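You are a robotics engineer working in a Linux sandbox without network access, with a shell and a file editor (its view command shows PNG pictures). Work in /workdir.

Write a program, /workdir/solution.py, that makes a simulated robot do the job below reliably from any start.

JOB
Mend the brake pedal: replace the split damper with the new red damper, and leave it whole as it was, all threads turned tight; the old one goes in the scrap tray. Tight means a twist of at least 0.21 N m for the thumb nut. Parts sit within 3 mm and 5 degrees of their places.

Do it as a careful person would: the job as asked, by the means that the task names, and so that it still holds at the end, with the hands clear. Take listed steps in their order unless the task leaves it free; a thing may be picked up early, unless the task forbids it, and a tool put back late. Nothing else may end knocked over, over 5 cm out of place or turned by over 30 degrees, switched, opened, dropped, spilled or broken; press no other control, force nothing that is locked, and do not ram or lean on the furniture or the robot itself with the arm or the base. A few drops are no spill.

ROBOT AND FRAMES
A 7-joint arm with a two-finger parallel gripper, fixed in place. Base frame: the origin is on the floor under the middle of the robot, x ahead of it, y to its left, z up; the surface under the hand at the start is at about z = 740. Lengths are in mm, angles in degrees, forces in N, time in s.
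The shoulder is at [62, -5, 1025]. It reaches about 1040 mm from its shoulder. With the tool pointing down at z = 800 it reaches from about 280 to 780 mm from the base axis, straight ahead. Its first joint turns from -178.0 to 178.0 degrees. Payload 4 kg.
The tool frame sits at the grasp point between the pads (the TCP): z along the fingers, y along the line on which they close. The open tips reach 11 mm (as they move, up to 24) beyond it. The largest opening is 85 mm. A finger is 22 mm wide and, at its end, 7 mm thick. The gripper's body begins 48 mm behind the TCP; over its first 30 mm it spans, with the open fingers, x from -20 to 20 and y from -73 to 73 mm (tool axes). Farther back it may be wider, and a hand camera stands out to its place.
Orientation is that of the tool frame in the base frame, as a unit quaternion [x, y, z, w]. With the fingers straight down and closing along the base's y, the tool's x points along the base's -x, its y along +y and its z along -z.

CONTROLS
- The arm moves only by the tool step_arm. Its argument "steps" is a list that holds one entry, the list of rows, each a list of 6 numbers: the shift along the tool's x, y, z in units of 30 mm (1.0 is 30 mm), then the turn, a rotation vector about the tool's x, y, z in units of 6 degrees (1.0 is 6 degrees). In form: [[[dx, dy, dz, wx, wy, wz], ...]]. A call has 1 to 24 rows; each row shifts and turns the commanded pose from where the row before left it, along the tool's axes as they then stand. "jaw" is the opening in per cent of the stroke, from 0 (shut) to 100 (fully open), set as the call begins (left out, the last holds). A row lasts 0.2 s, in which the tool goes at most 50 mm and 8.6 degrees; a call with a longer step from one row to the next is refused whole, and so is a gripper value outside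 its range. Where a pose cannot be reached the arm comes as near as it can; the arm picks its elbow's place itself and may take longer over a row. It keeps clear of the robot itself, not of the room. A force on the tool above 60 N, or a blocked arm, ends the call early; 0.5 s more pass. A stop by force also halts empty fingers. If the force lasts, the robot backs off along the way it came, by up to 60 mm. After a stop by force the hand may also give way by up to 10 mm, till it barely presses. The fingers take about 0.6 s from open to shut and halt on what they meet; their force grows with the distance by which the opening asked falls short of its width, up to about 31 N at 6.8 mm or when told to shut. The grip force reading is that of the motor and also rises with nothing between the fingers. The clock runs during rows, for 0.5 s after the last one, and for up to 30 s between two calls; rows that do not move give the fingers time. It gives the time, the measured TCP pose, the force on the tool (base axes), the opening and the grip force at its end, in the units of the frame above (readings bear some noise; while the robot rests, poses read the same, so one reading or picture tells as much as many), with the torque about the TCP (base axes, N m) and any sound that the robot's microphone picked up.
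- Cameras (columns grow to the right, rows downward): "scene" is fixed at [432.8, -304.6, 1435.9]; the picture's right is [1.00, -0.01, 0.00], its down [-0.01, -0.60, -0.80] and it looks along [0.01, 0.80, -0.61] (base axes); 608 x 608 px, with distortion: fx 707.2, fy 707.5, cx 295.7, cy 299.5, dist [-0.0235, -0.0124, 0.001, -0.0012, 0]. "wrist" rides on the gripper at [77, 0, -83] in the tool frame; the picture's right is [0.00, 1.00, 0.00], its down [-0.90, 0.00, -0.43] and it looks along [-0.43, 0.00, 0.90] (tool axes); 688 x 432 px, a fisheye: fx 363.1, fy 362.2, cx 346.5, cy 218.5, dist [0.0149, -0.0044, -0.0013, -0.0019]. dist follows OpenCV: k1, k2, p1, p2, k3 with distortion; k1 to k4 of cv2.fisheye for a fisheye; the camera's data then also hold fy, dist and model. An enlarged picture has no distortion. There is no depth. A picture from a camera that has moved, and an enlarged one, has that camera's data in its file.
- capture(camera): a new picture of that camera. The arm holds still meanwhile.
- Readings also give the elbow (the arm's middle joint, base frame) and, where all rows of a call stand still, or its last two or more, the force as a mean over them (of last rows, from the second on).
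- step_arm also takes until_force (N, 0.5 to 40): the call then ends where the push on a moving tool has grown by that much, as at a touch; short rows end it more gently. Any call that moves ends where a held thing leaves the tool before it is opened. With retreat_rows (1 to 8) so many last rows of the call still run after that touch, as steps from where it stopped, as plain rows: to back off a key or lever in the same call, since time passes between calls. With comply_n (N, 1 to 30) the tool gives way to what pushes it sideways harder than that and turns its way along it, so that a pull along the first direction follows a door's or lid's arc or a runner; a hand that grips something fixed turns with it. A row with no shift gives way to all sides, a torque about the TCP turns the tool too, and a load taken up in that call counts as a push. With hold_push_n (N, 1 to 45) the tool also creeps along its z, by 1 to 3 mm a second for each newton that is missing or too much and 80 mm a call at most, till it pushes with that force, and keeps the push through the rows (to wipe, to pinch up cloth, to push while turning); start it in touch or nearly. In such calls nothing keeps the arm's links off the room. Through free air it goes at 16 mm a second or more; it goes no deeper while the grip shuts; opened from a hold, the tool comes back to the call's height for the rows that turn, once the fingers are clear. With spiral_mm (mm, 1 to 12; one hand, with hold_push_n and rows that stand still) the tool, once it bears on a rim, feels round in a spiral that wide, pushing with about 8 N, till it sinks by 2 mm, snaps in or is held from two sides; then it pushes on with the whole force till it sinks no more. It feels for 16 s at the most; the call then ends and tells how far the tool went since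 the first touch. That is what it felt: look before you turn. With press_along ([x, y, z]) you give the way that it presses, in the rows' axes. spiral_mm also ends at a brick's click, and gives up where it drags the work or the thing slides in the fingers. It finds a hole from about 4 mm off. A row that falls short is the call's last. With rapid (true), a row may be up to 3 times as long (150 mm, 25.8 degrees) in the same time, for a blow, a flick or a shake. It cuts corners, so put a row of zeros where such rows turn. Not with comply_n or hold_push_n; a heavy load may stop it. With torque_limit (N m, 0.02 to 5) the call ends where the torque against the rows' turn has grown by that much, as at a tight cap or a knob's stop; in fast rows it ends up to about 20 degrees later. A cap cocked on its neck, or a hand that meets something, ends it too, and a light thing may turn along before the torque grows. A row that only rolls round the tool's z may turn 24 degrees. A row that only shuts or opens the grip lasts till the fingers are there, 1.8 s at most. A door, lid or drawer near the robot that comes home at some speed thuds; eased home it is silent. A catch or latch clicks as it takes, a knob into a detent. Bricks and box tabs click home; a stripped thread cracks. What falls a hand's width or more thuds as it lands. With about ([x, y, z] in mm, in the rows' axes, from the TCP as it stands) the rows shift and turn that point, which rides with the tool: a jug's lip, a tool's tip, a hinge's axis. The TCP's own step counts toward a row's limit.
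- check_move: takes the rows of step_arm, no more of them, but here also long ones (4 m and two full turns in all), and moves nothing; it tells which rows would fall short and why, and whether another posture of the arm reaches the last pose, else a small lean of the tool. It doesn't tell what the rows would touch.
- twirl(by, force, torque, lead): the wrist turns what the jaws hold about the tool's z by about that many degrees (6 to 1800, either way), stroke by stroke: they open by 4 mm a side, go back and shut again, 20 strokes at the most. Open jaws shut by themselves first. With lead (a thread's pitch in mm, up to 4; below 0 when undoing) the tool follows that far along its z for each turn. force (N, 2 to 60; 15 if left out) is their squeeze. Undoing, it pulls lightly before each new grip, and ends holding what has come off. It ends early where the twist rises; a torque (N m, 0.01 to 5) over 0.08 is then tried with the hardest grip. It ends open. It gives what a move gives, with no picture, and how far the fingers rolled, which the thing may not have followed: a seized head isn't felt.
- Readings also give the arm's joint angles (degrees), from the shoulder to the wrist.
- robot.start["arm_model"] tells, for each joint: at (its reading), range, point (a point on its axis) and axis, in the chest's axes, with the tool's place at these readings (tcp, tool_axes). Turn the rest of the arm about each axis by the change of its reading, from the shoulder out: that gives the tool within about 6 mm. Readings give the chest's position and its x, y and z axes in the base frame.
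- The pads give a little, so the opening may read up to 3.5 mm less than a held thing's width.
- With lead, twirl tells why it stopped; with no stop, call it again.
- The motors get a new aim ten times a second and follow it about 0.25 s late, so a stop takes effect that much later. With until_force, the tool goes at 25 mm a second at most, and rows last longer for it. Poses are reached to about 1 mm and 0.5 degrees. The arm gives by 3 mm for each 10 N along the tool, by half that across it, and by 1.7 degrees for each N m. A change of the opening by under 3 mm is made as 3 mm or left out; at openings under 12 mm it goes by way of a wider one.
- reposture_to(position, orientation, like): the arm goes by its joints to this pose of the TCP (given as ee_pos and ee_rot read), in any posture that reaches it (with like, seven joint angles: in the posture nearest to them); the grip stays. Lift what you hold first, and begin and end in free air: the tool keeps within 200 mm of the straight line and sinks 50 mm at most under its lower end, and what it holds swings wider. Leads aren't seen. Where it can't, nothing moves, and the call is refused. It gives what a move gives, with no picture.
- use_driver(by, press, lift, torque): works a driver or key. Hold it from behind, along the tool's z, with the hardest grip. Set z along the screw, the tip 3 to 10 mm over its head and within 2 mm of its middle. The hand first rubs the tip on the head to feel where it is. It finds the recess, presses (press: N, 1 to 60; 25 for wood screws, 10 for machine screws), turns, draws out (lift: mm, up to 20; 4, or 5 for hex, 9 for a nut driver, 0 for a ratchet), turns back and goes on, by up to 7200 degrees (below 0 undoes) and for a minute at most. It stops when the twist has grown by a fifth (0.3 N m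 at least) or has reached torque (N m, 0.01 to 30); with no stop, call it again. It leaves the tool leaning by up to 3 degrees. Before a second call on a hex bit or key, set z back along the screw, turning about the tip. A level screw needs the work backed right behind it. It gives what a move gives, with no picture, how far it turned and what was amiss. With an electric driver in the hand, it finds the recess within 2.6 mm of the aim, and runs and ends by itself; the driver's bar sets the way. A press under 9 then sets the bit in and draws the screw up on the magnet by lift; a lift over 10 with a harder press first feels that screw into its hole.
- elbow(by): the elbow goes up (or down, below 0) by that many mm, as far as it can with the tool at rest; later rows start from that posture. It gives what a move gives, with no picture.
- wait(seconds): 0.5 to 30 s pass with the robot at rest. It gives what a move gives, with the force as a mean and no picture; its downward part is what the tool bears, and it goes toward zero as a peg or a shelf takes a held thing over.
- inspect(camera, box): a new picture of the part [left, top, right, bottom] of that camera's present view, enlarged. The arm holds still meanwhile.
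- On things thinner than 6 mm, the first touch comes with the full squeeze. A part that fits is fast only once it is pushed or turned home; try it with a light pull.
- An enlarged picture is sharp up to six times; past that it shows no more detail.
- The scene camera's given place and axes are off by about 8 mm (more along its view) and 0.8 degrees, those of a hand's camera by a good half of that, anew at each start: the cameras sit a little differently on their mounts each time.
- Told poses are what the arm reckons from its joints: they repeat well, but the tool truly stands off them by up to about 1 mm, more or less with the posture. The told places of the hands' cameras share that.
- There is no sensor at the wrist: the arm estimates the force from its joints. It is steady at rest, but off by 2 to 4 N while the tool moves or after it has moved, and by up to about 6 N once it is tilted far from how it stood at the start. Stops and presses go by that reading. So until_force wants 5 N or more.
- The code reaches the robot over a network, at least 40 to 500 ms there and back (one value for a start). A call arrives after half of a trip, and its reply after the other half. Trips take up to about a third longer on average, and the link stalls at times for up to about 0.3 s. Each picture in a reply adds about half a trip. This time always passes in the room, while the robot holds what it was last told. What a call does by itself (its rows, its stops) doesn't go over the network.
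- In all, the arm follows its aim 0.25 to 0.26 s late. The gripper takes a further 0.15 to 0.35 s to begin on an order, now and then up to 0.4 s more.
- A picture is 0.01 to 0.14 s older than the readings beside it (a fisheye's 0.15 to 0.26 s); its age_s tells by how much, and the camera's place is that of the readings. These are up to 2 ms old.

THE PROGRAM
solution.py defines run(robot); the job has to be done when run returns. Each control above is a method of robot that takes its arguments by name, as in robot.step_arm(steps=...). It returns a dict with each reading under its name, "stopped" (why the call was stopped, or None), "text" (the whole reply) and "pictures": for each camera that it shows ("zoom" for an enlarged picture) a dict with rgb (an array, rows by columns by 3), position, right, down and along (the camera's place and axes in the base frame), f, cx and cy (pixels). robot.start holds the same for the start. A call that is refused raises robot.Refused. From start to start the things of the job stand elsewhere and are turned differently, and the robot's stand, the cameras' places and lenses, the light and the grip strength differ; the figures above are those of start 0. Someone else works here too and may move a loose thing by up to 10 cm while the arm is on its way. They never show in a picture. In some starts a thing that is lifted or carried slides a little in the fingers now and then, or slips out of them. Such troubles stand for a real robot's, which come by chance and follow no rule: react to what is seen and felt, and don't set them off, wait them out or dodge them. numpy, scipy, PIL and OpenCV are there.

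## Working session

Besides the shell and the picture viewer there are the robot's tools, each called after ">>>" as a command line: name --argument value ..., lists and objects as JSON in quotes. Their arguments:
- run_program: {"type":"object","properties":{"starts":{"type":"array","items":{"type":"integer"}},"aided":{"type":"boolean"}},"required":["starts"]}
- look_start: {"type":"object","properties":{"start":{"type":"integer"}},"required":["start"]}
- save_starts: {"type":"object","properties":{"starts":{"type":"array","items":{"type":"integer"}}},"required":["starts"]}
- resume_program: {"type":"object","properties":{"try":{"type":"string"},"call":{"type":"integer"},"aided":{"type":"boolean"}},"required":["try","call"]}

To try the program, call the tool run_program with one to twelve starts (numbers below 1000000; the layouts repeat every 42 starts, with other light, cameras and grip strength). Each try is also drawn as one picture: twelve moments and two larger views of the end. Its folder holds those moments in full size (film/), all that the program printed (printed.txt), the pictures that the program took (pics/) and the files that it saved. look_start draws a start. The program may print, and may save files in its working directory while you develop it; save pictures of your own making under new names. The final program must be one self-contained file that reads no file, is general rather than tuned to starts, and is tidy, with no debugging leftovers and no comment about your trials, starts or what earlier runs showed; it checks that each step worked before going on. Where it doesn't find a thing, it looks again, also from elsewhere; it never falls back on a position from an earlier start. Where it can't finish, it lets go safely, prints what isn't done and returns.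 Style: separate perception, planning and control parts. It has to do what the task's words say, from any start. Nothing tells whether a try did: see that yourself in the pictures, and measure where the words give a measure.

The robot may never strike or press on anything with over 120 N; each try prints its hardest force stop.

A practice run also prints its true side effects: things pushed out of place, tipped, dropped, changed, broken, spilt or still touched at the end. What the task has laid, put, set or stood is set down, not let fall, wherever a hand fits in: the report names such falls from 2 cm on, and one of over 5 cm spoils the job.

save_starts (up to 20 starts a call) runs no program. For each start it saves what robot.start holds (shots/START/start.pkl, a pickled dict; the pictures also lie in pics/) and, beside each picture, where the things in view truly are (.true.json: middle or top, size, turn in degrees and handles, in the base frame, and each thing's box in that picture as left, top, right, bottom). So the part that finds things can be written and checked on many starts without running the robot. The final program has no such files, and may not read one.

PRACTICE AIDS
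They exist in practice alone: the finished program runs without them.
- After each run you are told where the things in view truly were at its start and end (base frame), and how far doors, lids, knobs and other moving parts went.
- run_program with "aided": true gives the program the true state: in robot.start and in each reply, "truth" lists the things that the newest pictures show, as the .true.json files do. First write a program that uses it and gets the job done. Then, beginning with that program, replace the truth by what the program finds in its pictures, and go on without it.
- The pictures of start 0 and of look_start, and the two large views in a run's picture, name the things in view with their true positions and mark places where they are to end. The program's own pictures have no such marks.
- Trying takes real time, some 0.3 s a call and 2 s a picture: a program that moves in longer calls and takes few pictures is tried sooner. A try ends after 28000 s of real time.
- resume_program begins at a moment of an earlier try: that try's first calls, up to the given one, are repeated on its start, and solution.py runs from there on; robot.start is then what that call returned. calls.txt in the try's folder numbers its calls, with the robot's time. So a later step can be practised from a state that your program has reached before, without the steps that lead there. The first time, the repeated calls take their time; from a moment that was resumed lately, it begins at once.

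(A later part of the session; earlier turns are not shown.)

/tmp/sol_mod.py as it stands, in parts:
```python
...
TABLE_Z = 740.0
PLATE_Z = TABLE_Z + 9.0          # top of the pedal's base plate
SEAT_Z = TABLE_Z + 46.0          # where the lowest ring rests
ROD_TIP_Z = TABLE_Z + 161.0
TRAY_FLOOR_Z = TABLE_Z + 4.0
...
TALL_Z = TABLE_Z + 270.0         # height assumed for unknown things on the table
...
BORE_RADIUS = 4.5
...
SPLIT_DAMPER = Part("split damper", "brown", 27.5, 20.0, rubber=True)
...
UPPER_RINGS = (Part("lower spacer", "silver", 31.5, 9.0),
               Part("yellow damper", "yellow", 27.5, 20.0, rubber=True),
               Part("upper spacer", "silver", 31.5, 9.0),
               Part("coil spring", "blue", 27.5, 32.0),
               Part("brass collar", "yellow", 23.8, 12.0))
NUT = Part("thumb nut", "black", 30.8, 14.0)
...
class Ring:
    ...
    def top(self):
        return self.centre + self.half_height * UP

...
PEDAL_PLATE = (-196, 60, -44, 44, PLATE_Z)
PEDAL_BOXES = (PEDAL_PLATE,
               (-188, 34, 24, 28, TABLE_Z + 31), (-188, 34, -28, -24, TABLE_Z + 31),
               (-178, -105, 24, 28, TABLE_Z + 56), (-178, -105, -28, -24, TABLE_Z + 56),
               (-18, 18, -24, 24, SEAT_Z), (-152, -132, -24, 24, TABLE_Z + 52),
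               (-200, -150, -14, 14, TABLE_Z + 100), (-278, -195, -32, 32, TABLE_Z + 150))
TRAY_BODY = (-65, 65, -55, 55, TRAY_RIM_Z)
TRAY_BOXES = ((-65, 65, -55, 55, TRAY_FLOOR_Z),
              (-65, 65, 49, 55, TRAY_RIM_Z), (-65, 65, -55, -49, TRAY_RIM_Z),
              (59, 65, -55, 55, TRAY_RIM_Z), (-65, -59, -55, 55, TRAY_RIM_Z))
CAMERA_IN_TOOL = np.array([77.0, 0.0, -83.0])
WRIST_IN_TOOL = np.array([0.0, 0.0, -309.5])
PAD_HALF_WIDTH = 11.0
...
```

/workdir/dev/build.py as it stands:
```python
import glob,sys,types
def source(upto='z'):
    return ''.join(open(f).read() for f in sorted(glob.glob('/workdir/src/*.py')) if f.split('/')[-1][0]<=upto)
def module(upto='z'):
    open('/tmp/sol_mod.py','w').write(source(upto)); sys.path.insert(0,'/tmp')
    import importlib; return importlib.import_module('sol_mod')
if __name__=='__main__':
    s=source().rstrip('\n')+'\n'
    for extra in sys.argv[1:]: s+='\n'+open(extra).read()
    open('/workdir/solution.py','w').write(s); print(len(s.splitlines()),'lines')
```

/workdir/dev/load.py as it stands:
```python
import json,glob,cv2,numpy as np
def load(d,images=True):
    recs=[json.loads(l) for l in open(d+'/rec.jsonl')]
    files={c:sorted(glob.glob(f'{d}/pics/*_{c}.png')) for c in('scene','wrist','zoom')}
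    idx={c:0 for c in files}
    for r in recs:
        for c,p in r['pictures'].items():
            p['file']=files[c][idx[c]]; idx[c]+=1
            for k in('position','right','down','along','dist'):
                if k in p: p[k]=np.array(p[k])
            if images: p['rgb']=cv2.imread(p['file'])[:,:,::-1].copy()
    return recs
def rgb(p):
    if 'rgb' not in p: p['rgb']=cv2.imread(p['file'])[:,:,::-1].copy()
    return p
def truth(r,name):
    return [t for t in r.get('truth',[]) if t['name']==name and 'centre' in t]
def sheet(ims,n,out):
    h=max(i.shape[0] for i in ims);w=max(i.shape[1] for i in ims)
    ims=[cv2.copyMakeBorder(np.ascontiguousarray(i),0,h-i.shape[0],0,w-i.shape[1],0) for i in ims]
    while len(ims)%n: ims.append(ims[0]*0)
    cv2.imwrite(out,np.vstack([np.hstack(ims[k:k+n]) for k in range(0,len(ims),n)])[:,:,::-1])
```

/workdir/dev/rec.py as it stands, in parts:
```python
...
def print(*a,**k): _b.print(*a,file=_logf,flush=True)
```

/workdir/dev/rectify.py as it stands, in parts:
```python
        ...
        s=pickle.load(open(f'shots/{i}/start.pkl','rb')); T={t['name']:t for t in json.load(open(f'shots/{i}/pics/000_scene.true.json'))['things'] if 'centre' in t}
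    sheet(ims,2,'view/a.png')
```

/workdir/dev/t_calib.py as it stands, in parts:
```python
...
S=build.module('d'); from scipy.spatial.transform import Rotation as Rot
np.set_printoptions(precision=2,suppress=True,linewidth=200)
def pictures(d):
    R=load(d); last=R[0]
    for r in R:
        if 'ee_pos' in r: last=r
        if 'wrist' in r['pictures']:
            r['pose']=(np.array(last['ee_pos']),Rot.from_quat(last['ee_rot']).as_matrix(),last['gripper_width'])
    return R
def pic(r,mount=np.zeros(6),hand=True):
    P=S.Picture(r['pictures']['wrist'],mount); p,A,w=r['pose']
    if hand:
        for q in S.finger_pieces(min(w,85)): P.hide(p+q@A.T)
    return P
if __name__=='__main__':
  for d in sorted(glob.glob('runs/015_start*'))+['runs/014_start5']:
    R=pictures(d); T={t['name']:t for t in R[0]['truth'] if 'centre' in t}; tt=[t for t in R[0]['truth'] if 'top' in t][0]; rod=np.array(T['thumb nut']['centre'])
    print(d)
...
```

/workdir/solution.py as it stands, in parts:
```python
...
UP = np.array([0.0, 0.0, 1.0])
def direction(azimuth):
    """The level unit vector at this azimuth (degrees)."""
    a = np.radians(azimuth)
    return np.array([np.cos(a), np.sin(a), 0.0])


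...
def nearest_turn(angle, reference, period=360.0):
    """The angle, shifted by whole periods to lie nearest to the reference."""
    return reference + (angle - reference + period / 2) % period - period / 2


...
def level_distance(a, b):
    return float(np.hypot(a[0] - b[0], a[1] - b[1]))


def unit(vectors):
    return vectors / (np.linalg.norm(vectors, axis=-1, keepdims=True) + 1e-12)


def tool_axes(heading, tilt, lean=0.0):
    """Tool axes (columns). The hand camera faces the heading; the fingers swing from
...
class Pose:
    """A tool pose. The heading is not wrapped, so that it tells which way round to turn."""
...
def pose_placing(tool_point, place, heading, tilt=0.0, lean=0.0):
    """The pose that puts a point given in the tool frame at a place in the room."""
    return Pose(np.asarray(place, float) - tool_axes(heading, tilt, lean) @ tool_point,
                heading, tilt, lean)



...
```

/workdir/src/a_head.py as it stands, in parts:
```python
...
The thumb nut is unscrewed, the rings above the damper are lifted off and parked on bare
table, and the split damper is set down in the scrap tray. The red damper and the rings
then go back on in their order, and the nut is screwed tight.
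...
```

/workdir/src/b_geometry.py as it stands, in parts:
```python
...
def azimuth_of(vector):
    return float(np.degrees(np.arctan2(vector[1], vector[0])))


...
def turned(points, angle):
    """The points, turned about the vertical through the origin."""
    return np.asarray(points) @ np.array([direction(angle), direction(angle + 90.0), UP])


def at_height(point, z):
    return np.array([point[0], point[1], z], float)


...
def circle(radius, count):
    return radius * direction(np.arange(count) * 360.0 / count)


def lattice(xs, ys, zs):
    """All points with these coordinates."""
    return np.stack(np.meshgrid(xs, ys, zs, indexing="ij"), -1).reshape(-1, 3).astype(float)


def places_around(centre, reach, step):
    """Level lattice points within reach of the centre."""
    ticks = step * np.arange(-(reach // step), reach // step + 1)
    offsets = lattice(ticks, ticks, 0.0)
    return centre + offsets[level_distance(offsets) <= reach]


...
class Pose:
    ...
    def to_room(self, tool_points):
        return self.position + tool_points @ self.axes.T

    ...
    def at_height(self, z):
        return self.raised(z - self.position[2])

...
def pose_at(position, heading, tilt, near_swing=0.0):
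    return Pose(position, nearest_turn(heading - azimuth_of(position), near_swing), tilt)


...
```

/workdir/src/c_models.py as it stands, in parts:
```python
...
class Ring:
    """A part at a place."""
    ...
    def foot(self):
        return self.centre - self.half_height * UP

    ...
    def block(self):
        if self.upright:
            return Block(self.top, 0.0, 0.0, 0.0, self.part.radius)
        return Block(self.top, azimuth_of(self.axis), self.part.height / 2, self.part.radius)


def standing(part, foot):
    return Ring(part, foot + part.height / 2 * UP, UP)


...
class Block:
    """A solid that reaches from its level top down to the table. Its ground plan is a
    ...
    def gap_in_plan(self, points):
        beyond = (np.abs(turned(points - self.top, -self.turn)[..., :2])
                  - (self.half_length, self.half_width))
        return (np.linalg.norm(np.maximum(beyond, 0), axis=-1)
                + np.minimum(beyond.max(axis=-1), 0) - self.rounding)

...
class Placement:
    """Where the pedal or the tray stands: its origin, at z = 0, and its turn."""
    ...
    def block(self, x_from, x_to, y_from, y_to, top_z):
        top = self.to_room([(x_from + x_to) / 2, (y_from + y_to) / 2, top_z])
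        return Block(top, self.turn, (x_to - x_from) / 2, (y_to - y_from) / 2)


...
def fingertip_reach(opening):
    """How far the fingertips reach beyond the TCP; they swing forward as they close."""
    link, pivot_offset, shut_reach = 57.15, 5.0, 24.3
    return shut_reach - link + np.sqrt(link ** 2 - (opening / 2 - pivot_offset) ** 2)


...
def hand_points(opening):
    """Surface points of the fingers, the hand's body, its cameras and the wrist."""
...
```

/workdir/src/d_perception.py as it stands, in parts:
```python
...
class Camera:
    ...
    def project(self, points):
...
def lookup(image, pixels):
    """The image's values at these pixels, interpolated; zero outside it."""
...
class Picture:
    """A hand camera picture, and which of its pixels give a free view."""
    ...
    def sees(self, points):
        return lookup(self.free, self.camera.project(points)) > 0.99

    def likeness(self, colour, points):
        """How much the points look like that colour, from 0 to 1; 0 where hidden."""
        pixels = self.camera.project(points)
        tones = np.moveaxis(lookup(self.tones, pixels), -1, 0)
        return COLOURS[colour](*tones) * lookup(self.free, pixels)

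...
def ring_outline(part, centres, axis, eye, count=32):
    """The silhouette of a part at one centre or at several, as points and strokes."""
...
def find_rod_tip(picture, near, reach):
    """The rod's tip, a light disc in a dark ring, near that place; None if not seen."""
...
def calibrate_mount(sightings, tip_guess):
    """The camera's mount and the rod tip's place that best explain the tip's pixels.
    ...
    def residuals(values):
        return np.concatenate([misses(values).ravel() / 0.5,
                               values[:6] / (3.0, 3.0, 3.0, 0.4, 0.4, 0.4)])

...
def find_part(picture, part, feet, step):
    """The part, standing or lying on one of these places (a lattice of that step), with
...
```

```bash
cd /workdir; sed -i 's/values\[:6\] \/ (3.0, 3.0, 3.0, 0.4, 0.4, 0.4)/values[:6] \/ (3.0, 3.0, 7.0, 0.35, 0.35, 0.35)/' src/d_perception.py; cat > dev/t_ring.py <<'E'
from t_calib import *
import pickle
def draw(P,ring,lab,size=120,sc=1.5):
    im=P.camera.data['rgb'].copy()
    im=cv2.resize(im,None,fx=sc,fy=sc,interpolation=cv2.INTER_CUBIC)
    pts,_=S.ring_outline(ring.part,ring.centre,ring.axis,P.camera.eye)
    for u,v in (P.camera.project(pts)+.5)*sc-.5: cv2.circle(im,(int(u*16),int(v*16)),8,(255,255,255),-1,cv2.LINE_AA,4)
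    u,v=(P.camera.project(ring.centre)+.5)*sc-.5
    im=cv2.getRectSubPix(im,(int(size*sc),int(size*sc)),(float(u),float(v))); cv2.putText(im,lab,(2,12),0,.4,(255,255,0),1); return im
if __name__=='__main__':
  ims=[]
  for d in ['runs/015_start%d'%i for i in (0,9,15,20,25,38)]+['runs/014_start5']:
    R=pictures(d); T={t['name']:t for t in R[0]['truth'] if 'centre' in t}; rod=np.array(T['thumb nut']['centre']); red=np.array(T['red damper']['centre'])
    sg=[]
    for r in R:
        if r.get('label')=='calib' and r['call']=='capture':
            P=pic(r); tip=S.find_rod_tip(P,rod,12); sg.append((P.camera.data,P.camera.project(tip)))
    m,tip,miss=S.calibrate_mount(sg,rod)
    for r in R:
        if r.get('label') in('survey','red','rednear') and r['call']=='capture':
            P=pic(r,m); z=749 if red[2]>756 else 740
            if not P.sees(red): continue
            t0=time.time(); ring,s=S.find_part(P,S.RED_DAMPER,S.places_around(np.r_[red[:2]+[3,4],z],45,2.5),2.5)
            print(d[-7:],r['label'],'%.2f'%s,ring and (ring.centre-red,ring.upright,round(S.azimuth_of(ring.axis))),'%.2fs'%(time.time()-t0))
            if ring: ims.append(draw(P,ring,'%s %.2f'%(d[-2:],s)))
  parts={'040':S.RED_DAMPER,'046':S.UPPER_RINGS[0],'052':S.UPPER_RINGS[1],'058':S.UPPER_RINGS[2],'064':S.UPPER_RINGS[3],'070':S.UPPER_RINGS[4],'008':S.NUT}
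  for f in sorted(glob.glob('runs/008_start8/snap_*')):
    n=f.split('snap_')[1][:3]; r=pickle.load(open(f,'rb')); P=S.Picture(r['pictures']['wrist'])
    if n in parts:
        ring,s=S.find_part(P,parts[n],S.places_around(S.at_height(P.camera.eye,740),100 if n=='008' else 30,2.5),2.5); print(n,'%.2f'%s,ring and ring.upright)
        if ring: ims.append(draw(P,ring,'%s %.2f'%(n,s)))
    if 'overrod' in f:
        print(n,'tip',S.find_rod_tip(P,np.array([523,18,0]),10))
  sheet(ims,9,'view/a.png')
E
python dev/t_ring.py
```

```text
_start0 survey 0.76 (array([ 0.21, -0.23,  0.  ]), np.True_, 0) 0.17s
_start0 survey 0.83 (array([ 0.92, -0.51,  0.  ]), np.True_, 0) 0.17s
_start0 red 0.80 (array([0.11, 0.3 , 0.  ]), np.True_, 0) 0.16s
_start0 rednear 0.76 (array([0.27, 0.03, 0.  ]), np.True_, 0) 0.17s
_start9 survey 0.80 (array([0.88, 1.59, 0.  ]), np.True_, 0) 0.11s
_start9 red 0.79 (array([-0.43,  0.48,  0.  ]), np.True_, 0) 0.11s
_start9 rednear 0.78 (array([ 0.17, -0.36,  0.  ]), np.True_, 0) 0.12s
start15 survey 0.81 (array([-0.7,  0.4,  0. ]), np.True_, 0) 0.11s
start15 survey 0.80 (array([-0.37, -1.23,  0.  ]), np.True_, 0) 0.11s
start15 red 0.79 (array([ 0.12, -0.61,  0.  ]), np.True_, 0) 0.10s
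start20 survey 0.56 (array([-0.8 , -2.48,  3.75]), np.False_, 33) 0.11s
start20 survey 0.84 (array([-0.58,  0.58,  0.  ]), np.True_, 0) 0.12s
start20 red 0.86 (array([-0.6 ,  0.95,  0.  ]), np.True_, 0) 0.11s
start25 survey 0.78 (array([1.85, 1.13, 0.75]), np.False_, 150) 0.10s
start25 survey 0.81 (array([1.51, 1.94, 0.75]), np.False_, 147) 0.10s
start25 red 0.77 (array([ 0.58, -0.27,  0.75]), np.False_, 147) 0.10s
start38 survey 0.79 (array([-1.14,  0.64,  0.  ]), np.True_, 0) 0.11s
start38 survey 0.81 (array([-0.48,  0.33,  0.  ]), np.True_, 0) 0.11s
start38 red 0.78 (array([-0.29, -0.22,  0.  ]), np.True_, 0) 0.10s
start38 rednear 0.78 (array([-0.43, -0.15,  0.  ]), np.True_, 0) 0.11s
_start5 survey 0.75 (array([ 0.61, -0.48, -1.  ]), np.True_, 0) 0.11s
_start5 red 0.74 (array([ 0.63,  0.09, -1.  ]), np.True_, 0) 0.10s
008 0.47 False
009 tip [523.18  18.24 901.  ]
014 tip [522.26  16.92 901.  ]
019 tip [523.4   17.75 901.  ]
024 tip [522.04  18.14 901.  ]
029 tip [523.36  17.71 901.  ]
034 tip [522.42  17.82 901.  ]
040 0.77 True
044 tip [522.45  17.65 901.  ]
046 0.76 True
050 tip [522.1   18.32 901.  ]
052 0.82 True
056 tip [522.12  17.41 901.  ]
058 0.70 True
062 tip [522.14  17.89 901.  ]
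064 0.66 True
068 tip [522.08  17.85 901.  ]
070 0.76 True
074 tip [521.84  17.27 901.  ]
```

View /workdir/view/a.png

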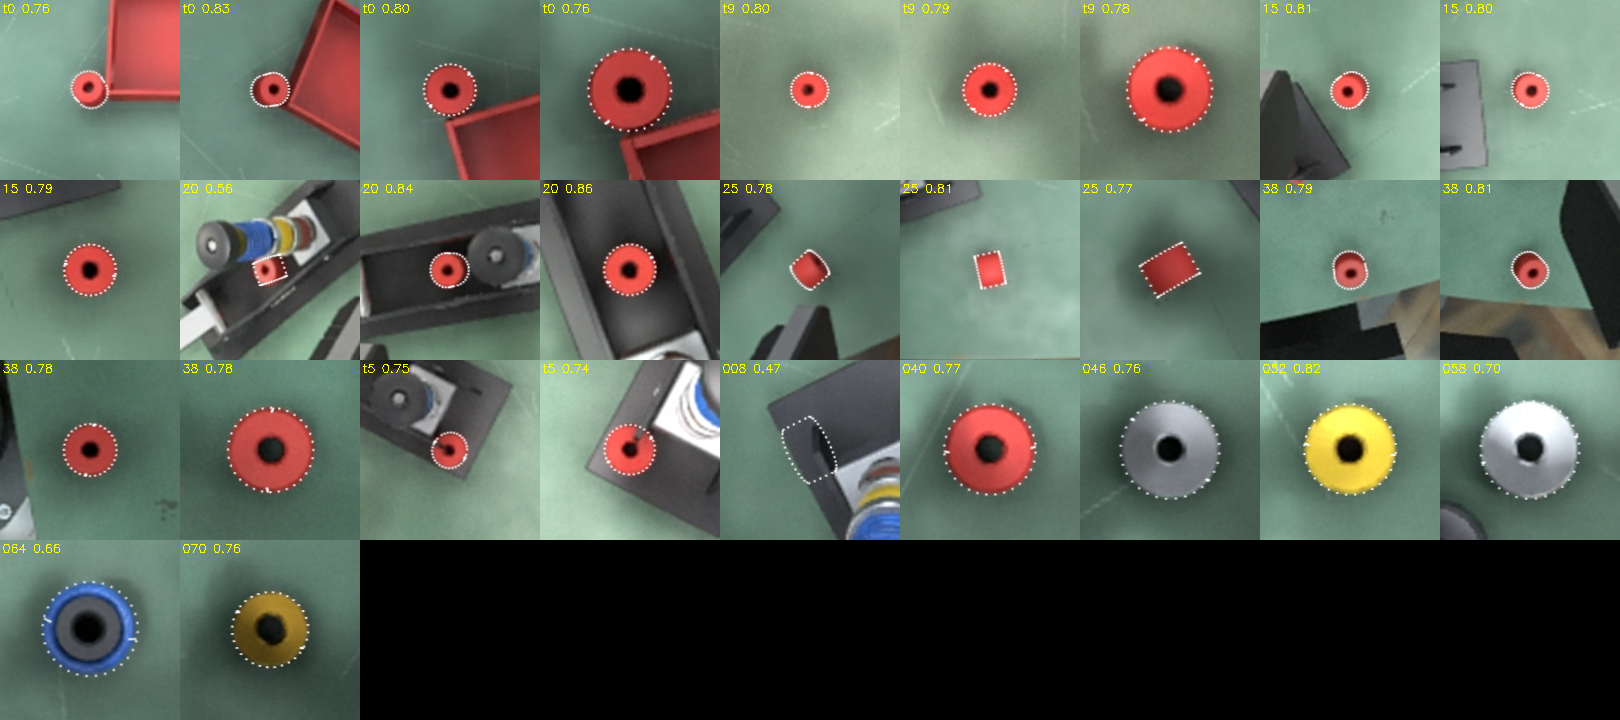

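```bash
cd /workdir
python - <<'E'
import pickle,json,numpy as np
out=[]
for i in range(42):
    s=pickle.load(open(f'shots/{i}/start.pkl','rb')); c=s['pictures']['scene']; w=s['pictures']['wrist']
    T={t['name']:t for t in json.load(open(f'shots/{i}/pics/000_scene.true.json'))['things'] if 'centre' in t}
    p=c['position']+c['along']*(740-c['position'][2])/c['along'][2]; rod=T['thumb nut']['centre']; red=T['red damper']['centre']
    az=lambda v:np.degrees(np.arctan2(v[1],v[0]))
    out.append((az(p),np.hypot(*p[:2]),az(rod)-az(p),az(red)-az(p),np.hypot(*red[:2]),*(w['position']-s['ee_pos'])))
o=np.array(out); print(np.round(o.min(0),1),np.round(o.max(0),1))
E
cat > src/e_planning.py <<'E'
# ======================================================================================
# Planning
# ======================================================================================

SHOULDER = np.array([60.0, 0.0, 1025.0])
UPPER_ARM, FOREARM = 421.0, 314.0
TRAVEL_Z = ROD_TIP_Z + 49.0      # TCP height at which hand and part pass over the pedal
RING_TILT = 40.0                 # lets the rod pass the palm, and the camera see down the bore
HOVER = 70.0                     # height above a grip from which it is aimed


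def within_reach(pose):
    """Whether the arm, elbow up, takes this pose with room to spare in its joints."""
    wrist = pose.to_room(WRIST_IN_TOOL) - SHOULDER
    span = np.linalg.norm(wrist)
    if not 265.0 < span < UPPER_ARM + FOREARM - 4.0:
        return False
    outward = wrist / span
    along = (UPPER_ARM ** 2 - FOREARM ** 2 + span ** 2) / (2 * span)
    elbow = along * outward + np.sqrt(UPPER_ARM ** 2 - along ** 2) * unit(UP - outward[2] * outward)
    forearm = unit(wrist - elbow)
    _, jaw_line, fingers = pose.axes.T
    bend = np.degrees(np.arccos(forearm @ fingers))
    roll = np.degrees(np.arccos(-jaw_line @ unit(np.cross(forearm, fingers))))
    return 14.0 < bend < 112.0 and roll < 163.0


def easy_heading(place):
    """The heading that keeps a tilted hand clear of the robot's body and its wrist bent."""
    return azimuth_of(place) + np.interp(level_distance(place), (350.0, 520.0), (95.0, 65.0))


def awkwardness(place, heading, tilt):
    """By how many degrees a heading departs from the easy one or from its mirror image."""
    swing = nearest_turn(heading + (180.0 if tilt < 0 else 0.0) - azimuth_of(place), 0.0)
    return abs(abs(swing) - easy_heading(place) + azimuth_of(place)) + (25.0 if swing < 0 else 0.0)


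def overhead_view(place, offset=0.0):
    """The pose at travel height from which the camera looks straight down on the place,
    or on a point by the offset short of it, so that a held part doesn't hide it."""
    heading = easy_heading(place)
    pose = pose_placing(CAMERA_IN_TOOL, place - offset * direction(heading), heading, RING_TILT)
    return pose.at_height(TRAVEL_Z)


def survey_view(azimuth, radius):
    return pose_placing(CAMERA_IN_TOOL, radius * direction(azimuth) + (TABLE_Z + 450.0) * UP,
                        azimuth, 30.0)


def calibration_views(tip):
    """Views of the rod's tip from several sides, heights and places in the picture."""
    outward = azimuth_of(tip)
    upright = [Pose(tip + turned(offset, outward), swing, 0.0)
               for swing, offset in ((-80, (-15, 0, 50)), (0, (-15, 0, 50)), (0, (-70, 60, 90)),
                                     (90, (-70, -45, 70)), (90, (-15, 0, 50)))]
    tilted = [pose_placing(CAMERA_IN_TOOL, tip + height * UP, easy_heading(tip), RING_TILT)
              for height in (260.0, 165.0)]
    return [pose for pose in upright + tilted if within_reach(pose)]


@dataclass(frozen=True, eq=False)
class Hold:
    """How a part sits between the fingers: the ring in the tool frame, its width between
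    the pads, and the tilt of the hand at which it is to be set down."""
    ring: Ring
    width: float
    resting_tilt: float

    @property
    def part(self):
        return self.ring.part

    def ring_at(self, pose):
        return Ring(self.part, pose.to_room(self.ring.centre), pose.axes @ self.ring.axis)

    def resting_on(self, foot, heading):
        """The pose at which the part rests with its foot on that place."""
        at_origin = self.ring_at(Pose(np.zeros(3), heading, self.resting_tilt))
        return pose_at(foot - at_origin.foot, heading, self.resting_tilt)

    def found_at(self, centre, pose):
        """This hold, with the part's centre where it was seen at that pose."""
        return replace(self, ring=replace(self.ring, centre=(centre - pose.position) @ pose.axes))


@dataclass(frozen=True, eq=False)
class Grip:
    """A way to take a part: the pose, the opening to come down with, and the hold."""
    pose: Pose
    opening: float
    hold: Hold

    @property
    def suits_rod(self):
        return (self.hold.ring_at(self.pose).upright
                and self.pose.tilt == rod_tilt(self.hold.part))


def rod_tilt(part):
    return 0.0 if part is NUT else RING_TILT


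def make_grip(ring, heading, tilt, spare=22.0):
    """The grip on a ring that keeps the pads just off what it rests on. A lying ring
    taken with a tilt is held so that it stands once the hand has tipped by 90 degrees."""
    part, axes = ring.part, tool_axes(heading, tilt)
    by_its_ends = abs(ring.axis @ axes[:, 1]) > 0.7
    width = part.height if by_its_ends else part.diameter
    side = -1.0 if tilt < 0 else 1.0
    ahead = side * direction(heading)
    low_corner = np.array([-side * PAD_HALF_WIDTH, 0.0, fingertip_reach(width)])
    slope = np.radians(abs(tilt))
    lift = 0.13 * part.height if ring.upright else 2.0
    if tilt == 0:
        behind = PAD_HALF_WIDTH
    elif ring.upright:
        behind = min(PAD_HALF_WIDTH, min(lift, 2.5) / np.tan(slope))
    else:
        behind = 2 * PAD_HALF_WIDTH * np.cos(slope) + 2.5 - part.height / 2
    pose = pose_placing(low_corner, ring.foot - behind * ahead + lift * UP, heading, tilt)
    in_tool = Ring(part, (ring.centre - pose.position) @ axes, ring.axis @ axes)
    resting_tilt = tilt if ring.upright or tilt == 0 else tilt - side * 90.0
    return Grip(pose, width + spare, Hold(in_tool, width, resting_tilt))


class GroundMap:
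    """Where bare table has been seen, on a lattice round the robot."""
    STEP, EXTENT = 5.0, 1200.0

    def __init__(self):
        ticks = np.arange(-self.EXTENT, self.EXTENT + 1, self.STEP)
        self.points = lattice(ticks, ticks, TABLE_Z).reshape(len(ticks), len(ticks), 3)
        self.seen_bare = np.zeros(self.points.shape[:2], bool)
        self.room = self.edge_gap = self.tall_gap = None

    def add(self, picture):
        near = level_distance(self.points, picture.camera.eye) < 700.0
        self.seen_bare[near] |= picture.likeness("table", self.points[near]) > 0.5

    def digest(self, known_blocks):
        """Works out the room round each cell, and how far it is from the table's edge and
        from tall things. Whatever is large and neither bare nor known counts as tall."""
        def disc(diameter):
            return cv2.getStructuringElement(cv2.MORPH_ELLIPSE, (int(diameter / self.STEP),) * 2)

        def distance_from(cells):
            return cv2.distanceTransform(np.uint8(cells == 0), cv2.DIST_L2, 5) * self.STEP

        bare = cv2.morphologyEx(np.uint8(self.seen_bare), cv2.MORPH_CLOSE, disc(15))
        _, labels, stats, _ = cv2.connectedComponentsWithStats(
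            cv2.morphologyEx(bare, cv2.MORPH_OPEN, disc(15)))
        bare = np.uint8(labels == 1 + stats[1:, cv2.CC_STAT_AREA].argmax())
        table = cv2.fillConvexPoly(np.zeros_like(bare), cv2.convexHull(cv2.findNonZero(bare)), 1)
        known = np.any([block.gap_in_plan(self.points) < 25.0 for block in known_blocks], axis=0)
        tall = cv2.morphologyEx(np.uint8((table > bare) & ~known), cv2.MORPH_OPEN, disc(45))
        self.room = distance_from(bare == 0)
        self.edge_gap = distance_from((table == 0) & ~known)
        self.tall_gap = distance_from(tall)

    def read(self, layer, points):
        return lookup(layer, (points[..., 1::-1] + self.EXTENT) / self.STEP)


class Bench:
    """What is known of the table and the things on it."""

    def __init__(self):
        self.ground = GroundMap()
        self.pedal = None
        self.tray = None
        self.stack = [SPLIT_DAMPER, *UPPER_RINGS, NUT]      # on the rod, from the bottom up
        self.loose = {}                                     # part -> its ring, where last seen

    @property
    def rod_tip(self):
        return at_height(self.pedal.origin, ROD_TIP_Z)

    def seat(self, level):
        """The place of the foot of the part at that level of the stack."""
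        return at_height(self.pedal.origin, SEAT_Z + sum(p.height for p in self.stack[:level]))

    def fixed_blocks(self):
        blocks = [self.pedal.block(*box) for box in PEDAL_BOXES]
        return blocks + [self.tray.block(*box) for box in TRAY_BOXES if self.tray]

    def blocks(self, without):
        """Everything solid but that part."""
        blocks = self.fixed_blocks() + [Block(self.rod_tip, 0.0, 0.0, 0.0, BORE_RADIUS)]
        if self.stack:
            blocks.append(Block(self.seat(len(self.stack)), 0.0, 0.0, 0.0, 16.0))
        return blocks + [ring.block() for part, ring in self.loose.items() if part is not without]

    def clearance(self, pose, opening, ring):
        """The least gap between the hand and what rises above the ring's foot."""
        points = pose.to_room(hand_points(opening))
        gaps = [block.gap(points).min() for block in self.blocks(ring.part)
                if block.top[2] > ring.foot[2] + 2.0]
        to_tall = np.maximum(self.ground.read(self.ground.tall_gap, points), points[:, 2] - TALL_Z)
        return min(to_tall.min(), *gaps)

    def resting_places(self, part, centre, reach, step):
        """Lattice points near the centre on which the part might have come to rest."""
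        feet = places_around(at_height(centre, TABLE_Z), reach, step)
        feet = feet[(self.ground.read(self.ground.edge_gap, feet) > 0)
                    & (self.ground.read(self.ground.tall_gap, feet) > 0)]
        feet[self.pedal.block(*PEDAL_PLATE).gap_in_plan(feet) < 0, 2] = PLATE_Z
        if self.tray:
            feet[self.tray.block(*TRAY_BODY).gap_in_plan(feet) < 0, 2] = TRAY_FLOOR_Z
        taken = [self.rod_tip] + [ring.centre for other, ring in self.loose.items()
                                  if other is not part]
        return feet[np.min([level_distance(feet, place) for place in taken], axis=0) > 20.0]


def plan_grip(bench, ring):
    """The best grip on a loose ring, or None. Best is one that suits the rod, or that
    lets a lying ring be stood up; the others only serve to fetch it into the open."""
    if ring.upright:
        ways = [(easy_heading(ring.centre) + turn, tilt)
                for turn in np.arange(-180.0, 180.0, 10.0) for tilt in (RING_TILT, 20.0, 0.0)]
    else:
        ways = [(azimuth_of(ring.axis) + turn, tilt) for turn in (0.0, 180.0)
                for tilt in (50.0, -40.0, 0.0)]
        ways += [(azimuth_of(ring.axis) + turn, 0.0) for turn in (90.0, 270.0)]
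    options = []
    for heading, tilt in ways:
        for spare in (22.0, 9.0):
            grip = make_grip(ring, heading, tilt, spare)
            if not (within_reach(grip.pose) and within_reach(grip.pose.at_height(TRAVEL_Z))):
                continue
            gap = bench.clearance(grip.pose, grip.opening, ring)
            if gap > 1.5:
                direct = grip.suits_rod if ring.upright else tilt != 0
                options.append((awkwardness(ring.centre, heading, tilt) + (0 if direct else 150)
                                + 40 * max(0.0, 7.0 - gap) - spare, grip))
    return min(options, key=lambda option: option[0])[1] if options else None


def resting_pose(bench, hold, foot):
    """The easiest pose that sets the held part on that place with the hand well clear."""
    headings = easy_heading(foot) + np.arange(-180.0, 180.0, 15.0)
    for heading in sorted(headings, key=lambda h: awkwardness(foot, h, hold.resting_tilt))[:9]:
        pose = hold.resting_on(foot, heading)
        if (within_reach(pose) and within_reach(pose.at_height(TRAVEL_Z))
                and bench.clearance(pose, hold.width + 22.0, hold.ring_at(pose)) > 8.0):
            return pose
    return None


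def parking_spots(bench, part):
    """Open places on the table where the part is easy to take again, the handiest first."""
    spots = places_around(at_height(bench.rod_tip, TABLE_Z), 450.0, 20.0)
    ground, radius = bench.ground, level_distance(spots)
    gaps = np.min([block.gap_in_plan(spots) for block in bench.blocks(part)], axis=0)
    edge_gaps = ground.read(ground.edge_gap, spots)
    usable = ((gaps > 55.0) & (ground.read(ground.room, spots) > 40.0) & (edge_gaps > 60.0)
              & (ground.read(ground.tall_gap, spots) > 70.0) & (radius > 330.0) & (radius < 680.0))
    costs = (level_distance(spots, bench.rod_tip) + 2.0 * np.maximum(0.0, 130.0 - edge_gaps)
             + 2.0 * np.maximum(0.0, np.abs(radius - 510.0) - 110.0))
    for spot in spots[usable][np.argsort(costs[usable])]:
        ring = standing(part, spot)
        grip = make_grip(ring, easy_heading(spot), rod_tilt(part))
        if within_reach(grip.pose) and bench.clearance(grip.pose, grip.opening, ring) > 15.0:
            yield spot


E
cat > dev/t_plan.py <<'E'
from t_calib import *
S=build.module('e'); import importlib; importlib.reload(S)
ims=[]
for d in ['runs/015_start%d'%i for i in (0,9,15,20,25,38,3,13)]+['runs/014_start5']:
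    R=pictures(d); T={t['name']:t for t in R[0]['truth'] if 'centre' in t}; tt=[t for t in R[0]['truth'] if 'top' in t][0]; rod=np.array(T['thumb nut']['centre']); red=np.array(T['red damper']['centre'])
    B=S.Bench(); B.pedal=S.Placement(S.at_height(rod,0),T['brake pedal']['yaw']); B.tray=S.Placement(S.at_height(tt['top'],0),tt['yaw'])
    t0=time.time()
    Ps=[pic(r) for r in R if r.get('label') in('survey','calib') and r['call']=='capture']
    for P in Ps: B.ground.add(P)
    B.ground.digest(B.fixed_blocks()); t1=time.time()
    B.stack=[]
    ring=S.Ring(S.RED_DAMPER,red,S.UP if '25' not in d else S.direction(147.)); B.loose[S.RED_DAMPER]=ring
    g=S.plan_grip(B,ring); t2=time.time()
    print(d,'map %.1fs grip %.1fs'%(t1-t0,t2-t1),g and (round(g.pose.swing),g.pose.tilt,g.opening,g.suits_rod,round(B.clearance(g.pose,g.opening,ring),1)),len(S.calibration_views(B.rod_tip)))
    G=B.ground; im=np.zeros(G.room.shape+(3,),np.uint8); im[G.edge_gap>0]=(90,90,90); im[G.room>0]=(60,140,80); im[G.tall_gap==0]=(255,255,255)
    for b in B.blocks(None): im[b.gap_in_plan(G.points)<0]=(0,0,200)
    for p in [S.NUT,*S.UPPER_RINGS[::-1]]:
        sp=next(S.parking_spots(B,p),None)
        if sp is None: print('no spot'); continue
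        B.loose[p]=S.standing(p,sp); im[B.loose[p].block().gap_in_plan(G.points)<0]=(255,255,0)
    g=S.plan_grip(B,ring); print('   after parking',g and (round(g.pose.swing),g.pose.tilt,g.opening,g.suits_rod),'%.1fs'%(time.time()-t2))
    im[ring.block().gap_in_plan(G.points)<0]=(255,0,0); im[238:243,238:243]=255
    ims.append(cv2.resize(im[::-1,::-1][:300,:340],None,fx=1.5,fy=1.5,interpolation=cv2.INTER_NEAREST))
sheet(ims,3,'view/a.png')
E
python dev/t_plan.py
```

```text
[-14.4 519.6 -40.2 -51.9 287.3 -77.7  -0.8  80.7] [ 8.610e+01  9.599e+02  3.160e+01  2.220e+01  6.456e+02 -7.630e+01
  6.000e-01  8.330e+01]
runs/015_start0 map 0.9s grip 0.9s (-76, 40.0, 49.5, True, np.float64(10.1)) 7
   after parking (-76, 40.0, 49.5, True) 1.6s
runs/015_start9 map 0.8s grip 0.9s (72, 40.0, 49.5, True, np.float64(108.8)) 7
   after parking (72, 40.0, 49.5, True) 1.6s
runs/015_start15 map 0.7s grip 0.7s (88, 40.0, 49.5, True, np.float64(18.0)) 7
   after parking (118, 40.0, 49.5, True) 1.4s
runs/015_start20 map 0.7s grip 0.9s None 7
   after parking None 1.6s
runs/015_start25 map 0.7s grip 0.1s (104, -40.0, 49.5, np.False_, np.float64(11.1)) 7
   after parking (104, -40.0, 49.5, np.False_) 0.8s
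runs/015_start38 map 0.7s grip 0.1s None 7
   after parking None 0.8s
runs/015_start3 map 0.5s grip 0.6s (-72, 40.0, 49.5, True, np.float64(16.5)) 7
   after parking (-72, 40.0, 49.5, True) 1.2s
runs/015_start13 map 0.5s grip 0.6s (71, 40.0, 49.5, True, np.float64(16.2)) 7
   after parking (71, 40.0, 49.5, True) 1.4s
runs/014_start5 map 0.6s grip 0.6s (66, 20.0, 49.5, False, np.float64(4.4)) 7
   after parking (66, 20.0, 49.5, False) 1.1s
```

View /workdir/view/a.png

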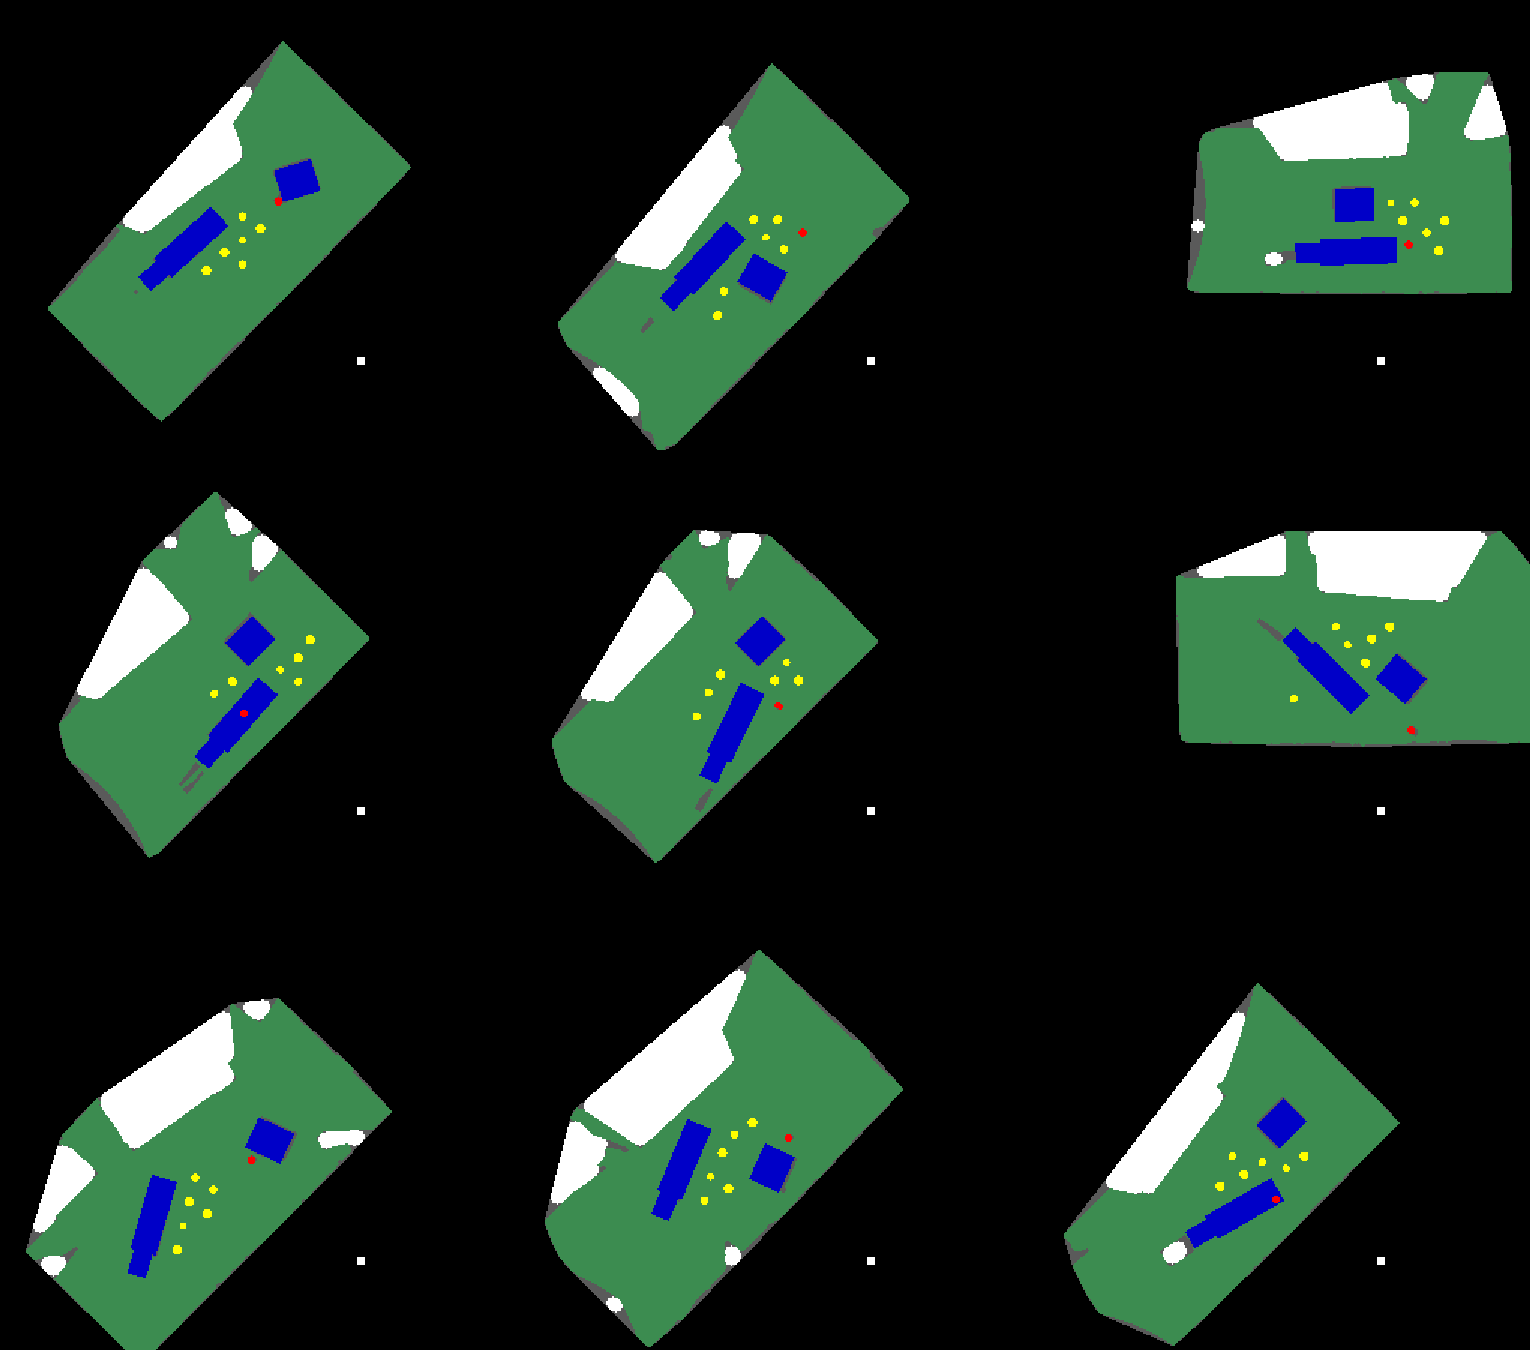

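```bash
cd /workdir; cat > /tmp/s.py <<'E'
import sys; sys.path.insert(0,'dev')
import build,numpy as np
S=build.module('e'); np.set_printoptions(precision=1,suppress=True,linewidth=200)
def info(pose):
    wrist = pose.to_room(S.WRIST_IN_TOOL) - S.SHOULDER; span=np.linalg.norm(wrist); outward = wrist / span
    along = (421 ** 2 - 314 ** 2 + span ** 2) / (2 * span)
    elbow = along * outward + np.sqrt(421 ** 2 - along ** 2) * S.unit(S.UP - outward[2] * outward)
    forearm = S.unit(wrist - elbow); _, j, f = pose.axes.T
    return np.array([span,np.degrees(np.arccos(forearm@f)),np.degrees(np.arccos(-j@S.unit(np.cross(forearm,f))))])
ring=S.Ring(S.RED_DAMPER,np.array([269,-101,750.]),S.UP)
for sw in(40,60,80,95,110,-60,-80):
    g=S.make_grip(ring,S.azimuth_of(ring.centre)+sw,40.); print(sw,info(g.pose),info(g.pose.at_height(950)))
for r in (330,370,450,520,600,700):
    ring=S.Ring(S.RED_DAMPER,np.array([r*.9,r*.436,750.]),S.UP); g=S.make_grip(ring,S.easy_heading(ring.centre),40.); print(r,info(g.pose),info(g.pose.at_height(950)))
B=S.Bench(); B.stack=[]; B.pedal=S.Placement(np.array([371,349,0.]),-41.); ring=S.Ring(S.RED_DAMPER,np.array([325,390,759.]),S.UP)
for t in(0,20,40):
  for h in range(0,360,15):
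    g=S.make_grip(ring,-41+h,t,9); pts=g.pose.to_room(S.hand_points(g.opening)); gaps=np.array([b.gap(pts).min() for b in B.blocks(None) if b.top[2]>751])
    if gaps.min()>-3: print(t,h,round(g.pose.swing),S.within_reach(g.pose),S.within_reach(g.pose.at_height(950)),gaps)
E
python /tmp/s.py
```

```text
40 [172.   43.  128.2] [235.5  57.6 139.7]
60 [239.2  35.5 159.9] [288.2  63.4 144.8]
80 [299.6  39.7 179.4] [340.   69.7 149.1]
95 [339.1  44.9 173.9] [375.3  74.4 152.7]
110 [373.   50.2 171.3] [406.2  78.8 156.8]
-60 [204.9  37.  144.3] [260.5  60.3 142.4]
-80 [269.1  36.8 171.1] [313.5  66.4 146.9]
330 [346.4  44.9 171.3] [381.9  71.3 146. ]
370 [370.1  46.7 166.5] [403.5  70.6 141.6]
450 [393.2  45.6 159.5] [424.8  64.4 130.7]
520 [412.   42.7 153.2] [442.3  57.2 120.5]
600 [486.4  45.5 137.8] [512.3  59.6 112.2]
700 [581.5  51.4 119.8] [603.3  65.3 100.9]
0 0 -91 True True [-2.  -1.9 23.4 23.4 23.6 50.4 34.5 79.4  2.2]
0 15 -76 True True [-1.9 -1.8 14.9 28.4 15.7 42.  31.8 76.8  0.9]
0 30 -61 True True [-1.9 -1.4  7.4 30.  10.5 29.4 33.1 78.1  7.1]
0 45 -46 True True [-1.6 -2.   1.5 28.2  5.5 20.7 33.2 69.9 14.2]
0 60 -31 True True [ 0.1  1.6  2.3 23.1  4.7 18.5 18.3 62.8  5.7]
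0 75 -16 True True [ 5.1  6.7  1.5 15.2  4.7 18.  15.6 60.6  0.5]
0 105 14 True True [ 5.1  6.7 13.8  1.5  4.7 18.  15.6 60.6 -1. ]
0 120 29 True True [ 0.1  1.6 21.9  2.5  4.7 18.5 18.  56.6  7. ]
0 135 44 True True [-1.6 -2.  27.1  1.8  5.5 20.7 32.2 45.  16.7]
0 150 59 True True [-1.9 -1.4 29.2  7.7 11.2 28.7 17.2 35.1  8.6]
0 165 74 True True [-1.9 -1.8 27.9 14.5 16.1 41.6 17.2 29.7  1.5]
0 180 89 True True [-2.  -1.9 23.4 23.4 23.6 50.4 17.2 31.4 12.1]
0 195 104 True True [-1.9 -1.8 14.9 28.4 15.7 42.  17.2 29.7  0.8]
0 210 119 True True [-1.9 -1.4  7.4 30.  10.5 29.4 17.2 35.1 10. ]
0 225 134 True True [-1.6 -2.   1.5 28.2  5.5 20.7 32.8 45.  16.7]
0 240 149 True True [ 0.1  1.6  2.3 23.1  4.7 18.5 18.3 56.2  5.7]
0 255 164 True True [ 5.1  6.7  1.5 15.2  4.7 18.  15.6 60.6  0.5]
0 285 -166 False False [ 5.1  6.7 13.8  1.5  4.7 18.  15.6 60.6 -1. ]
0 300 -151 True True [ 0.1  1.6 21.9  2.5  4.7 18.5 18.  62.8  7. ]
0 315 -136 True True [-1.6 -2.  27.1  1.8  5.5 20.7 32.2 69.8 14.2]
0 330 -121 True True [-1.9 -1.4 29.2  7.7 11.2 28.7 33.1 78.1  5.7]
0 345 -106 True True [-1.9 -1.8 27.9 14.5 16.1 41.6 31.8 76.8  2.2]
20 0 -92 True True [-2.  -1.9 11.3 11.3 30.1 29.9  4.8 35.2 -2.7]
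20 15 -77 True True [-2.  -1.8  2.1 12.4 24.  27.3  2.8 35.5  0.6]
20 30 -62 True True [-2.  -2.  -1.1 14.6 19.3 14.8 14.4 38.7 10.9]
20 45 -47 True True [-1.8 -1.6  1.8 12.5 13.2 11.9  4.2 45.3 19.6]
20 60 -31 True True [-1.1 -0.4  5.  11.1 10.1 11.8  3.1 48.1 23.6]
20 75 -16 False True [ 3.7  3.2  9.1  2.8  8.  12.7 11.9 53.  11.6]
20 90 -1 False True [ 9.7  8.8 19.3 -1.6  3.6 20.1 18.4 63.4 -0.1]
20 105 14 False True [ 3.7  3.2 22.8  2.5  1.7 21.5 28.  68.8 -1.9]
20 120 29 False True [-1.1 -0.4 28.3  5.   0.4 25.8 43.4 79.7 -1.6]
20 135 44 True True [-1.8 -1.6 33.8  9.2  1.3 34.6 44.3 74.6 -1.3]
20 150 59 True True [-2.  -2.  39.4 19.9  3.1 46.1 42.  68.7 -1.7]
20 165 74 True True [-2.  -1.8 35.1 24.1  8.5 50.8 42.1 67.2 -1.2]
20 180 89 True True [-2.  -1.9 29.9 29.9 11.6 56.9 45.9 70.2  1.3]
20 195 104 True True [-1.7 -2.  23.9 35.3  8.5 50.8 42.1 67.2 -1.3]
20 210 119 True True [-1.8 -1.4 20.3 40.7  3.1 46.1 42.  68.7 -1.5]
20 225 134 True True [-2.  -2.   9.9 35.1  1.3 35.1 44.2 74.6 -1.6]
20 255 164 False False [ 1.9  5.2  2.5 23.9  1.7 21.5 28.9 68.8 -2.6]
20 270 179 False False [ 7.3 11.3 -1.3 20.8  3.6 20.1 18.4 63.4  1. ]
20 285 -166 False False [ 1.9  5.2  1.3 10.6  8.2 12.7 12.7 53.  12.7]
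20 300 -151 False True [-1.7  0.4  9.9  5.5 10.1 11.8  3.1 48.1 24.8]
20 315 -137 True True [-2.  -2.  12.1  2.5 13.3 11.9  4.  45.3 18.6]
20 330 -122 True True [-1.8 -1.4 13.4 -1.1 19.3 14.6 15.8 38.7  9.4]
20 345 -107 True True [-1.7 -2.  12.4  2.1 24.  26.3  2.8 35.5  1.4]
40 60 -32 False True [-0.9 -2.  10.1  1.  14.3  3.   1.  35.8 28.6]
40 75 -17 False True [ 3.8  0.3 21.8 -1.7  9.6 11.3 13.1 50.4 25.9]
40 90 -1 False False [ 9.9  3.8 20.7 -0.6  3.  20.1 31.9 64.2 12.8]
40 165 75 True True [ -2.   -1.6  35.3  24.3  -2.7  51.   68.1 113.1  -1. ]
40 195 105 True True [ -2.   -2.   24.1  35.4  -2.7  51.   68.1 113.1  -0.6]
40 255 164 False False [-1.2  5.4  3.6 24.1 -2.3 25.6 45.4 82.1  4.5]
40 270 179 False False [ 3.2 11.5 -0.8 21.5  4.4 20.1 32.8 64.5 14. ]
40 285 -166 False False [-1.2  5.4 -1.6 22.6  9.6 11.6 14.2 50.8 27.1]
40 300 -152 False False [-1.3  0.6 -0.5 11.6 14.4  3.   2.3 35.8 28.6]
```

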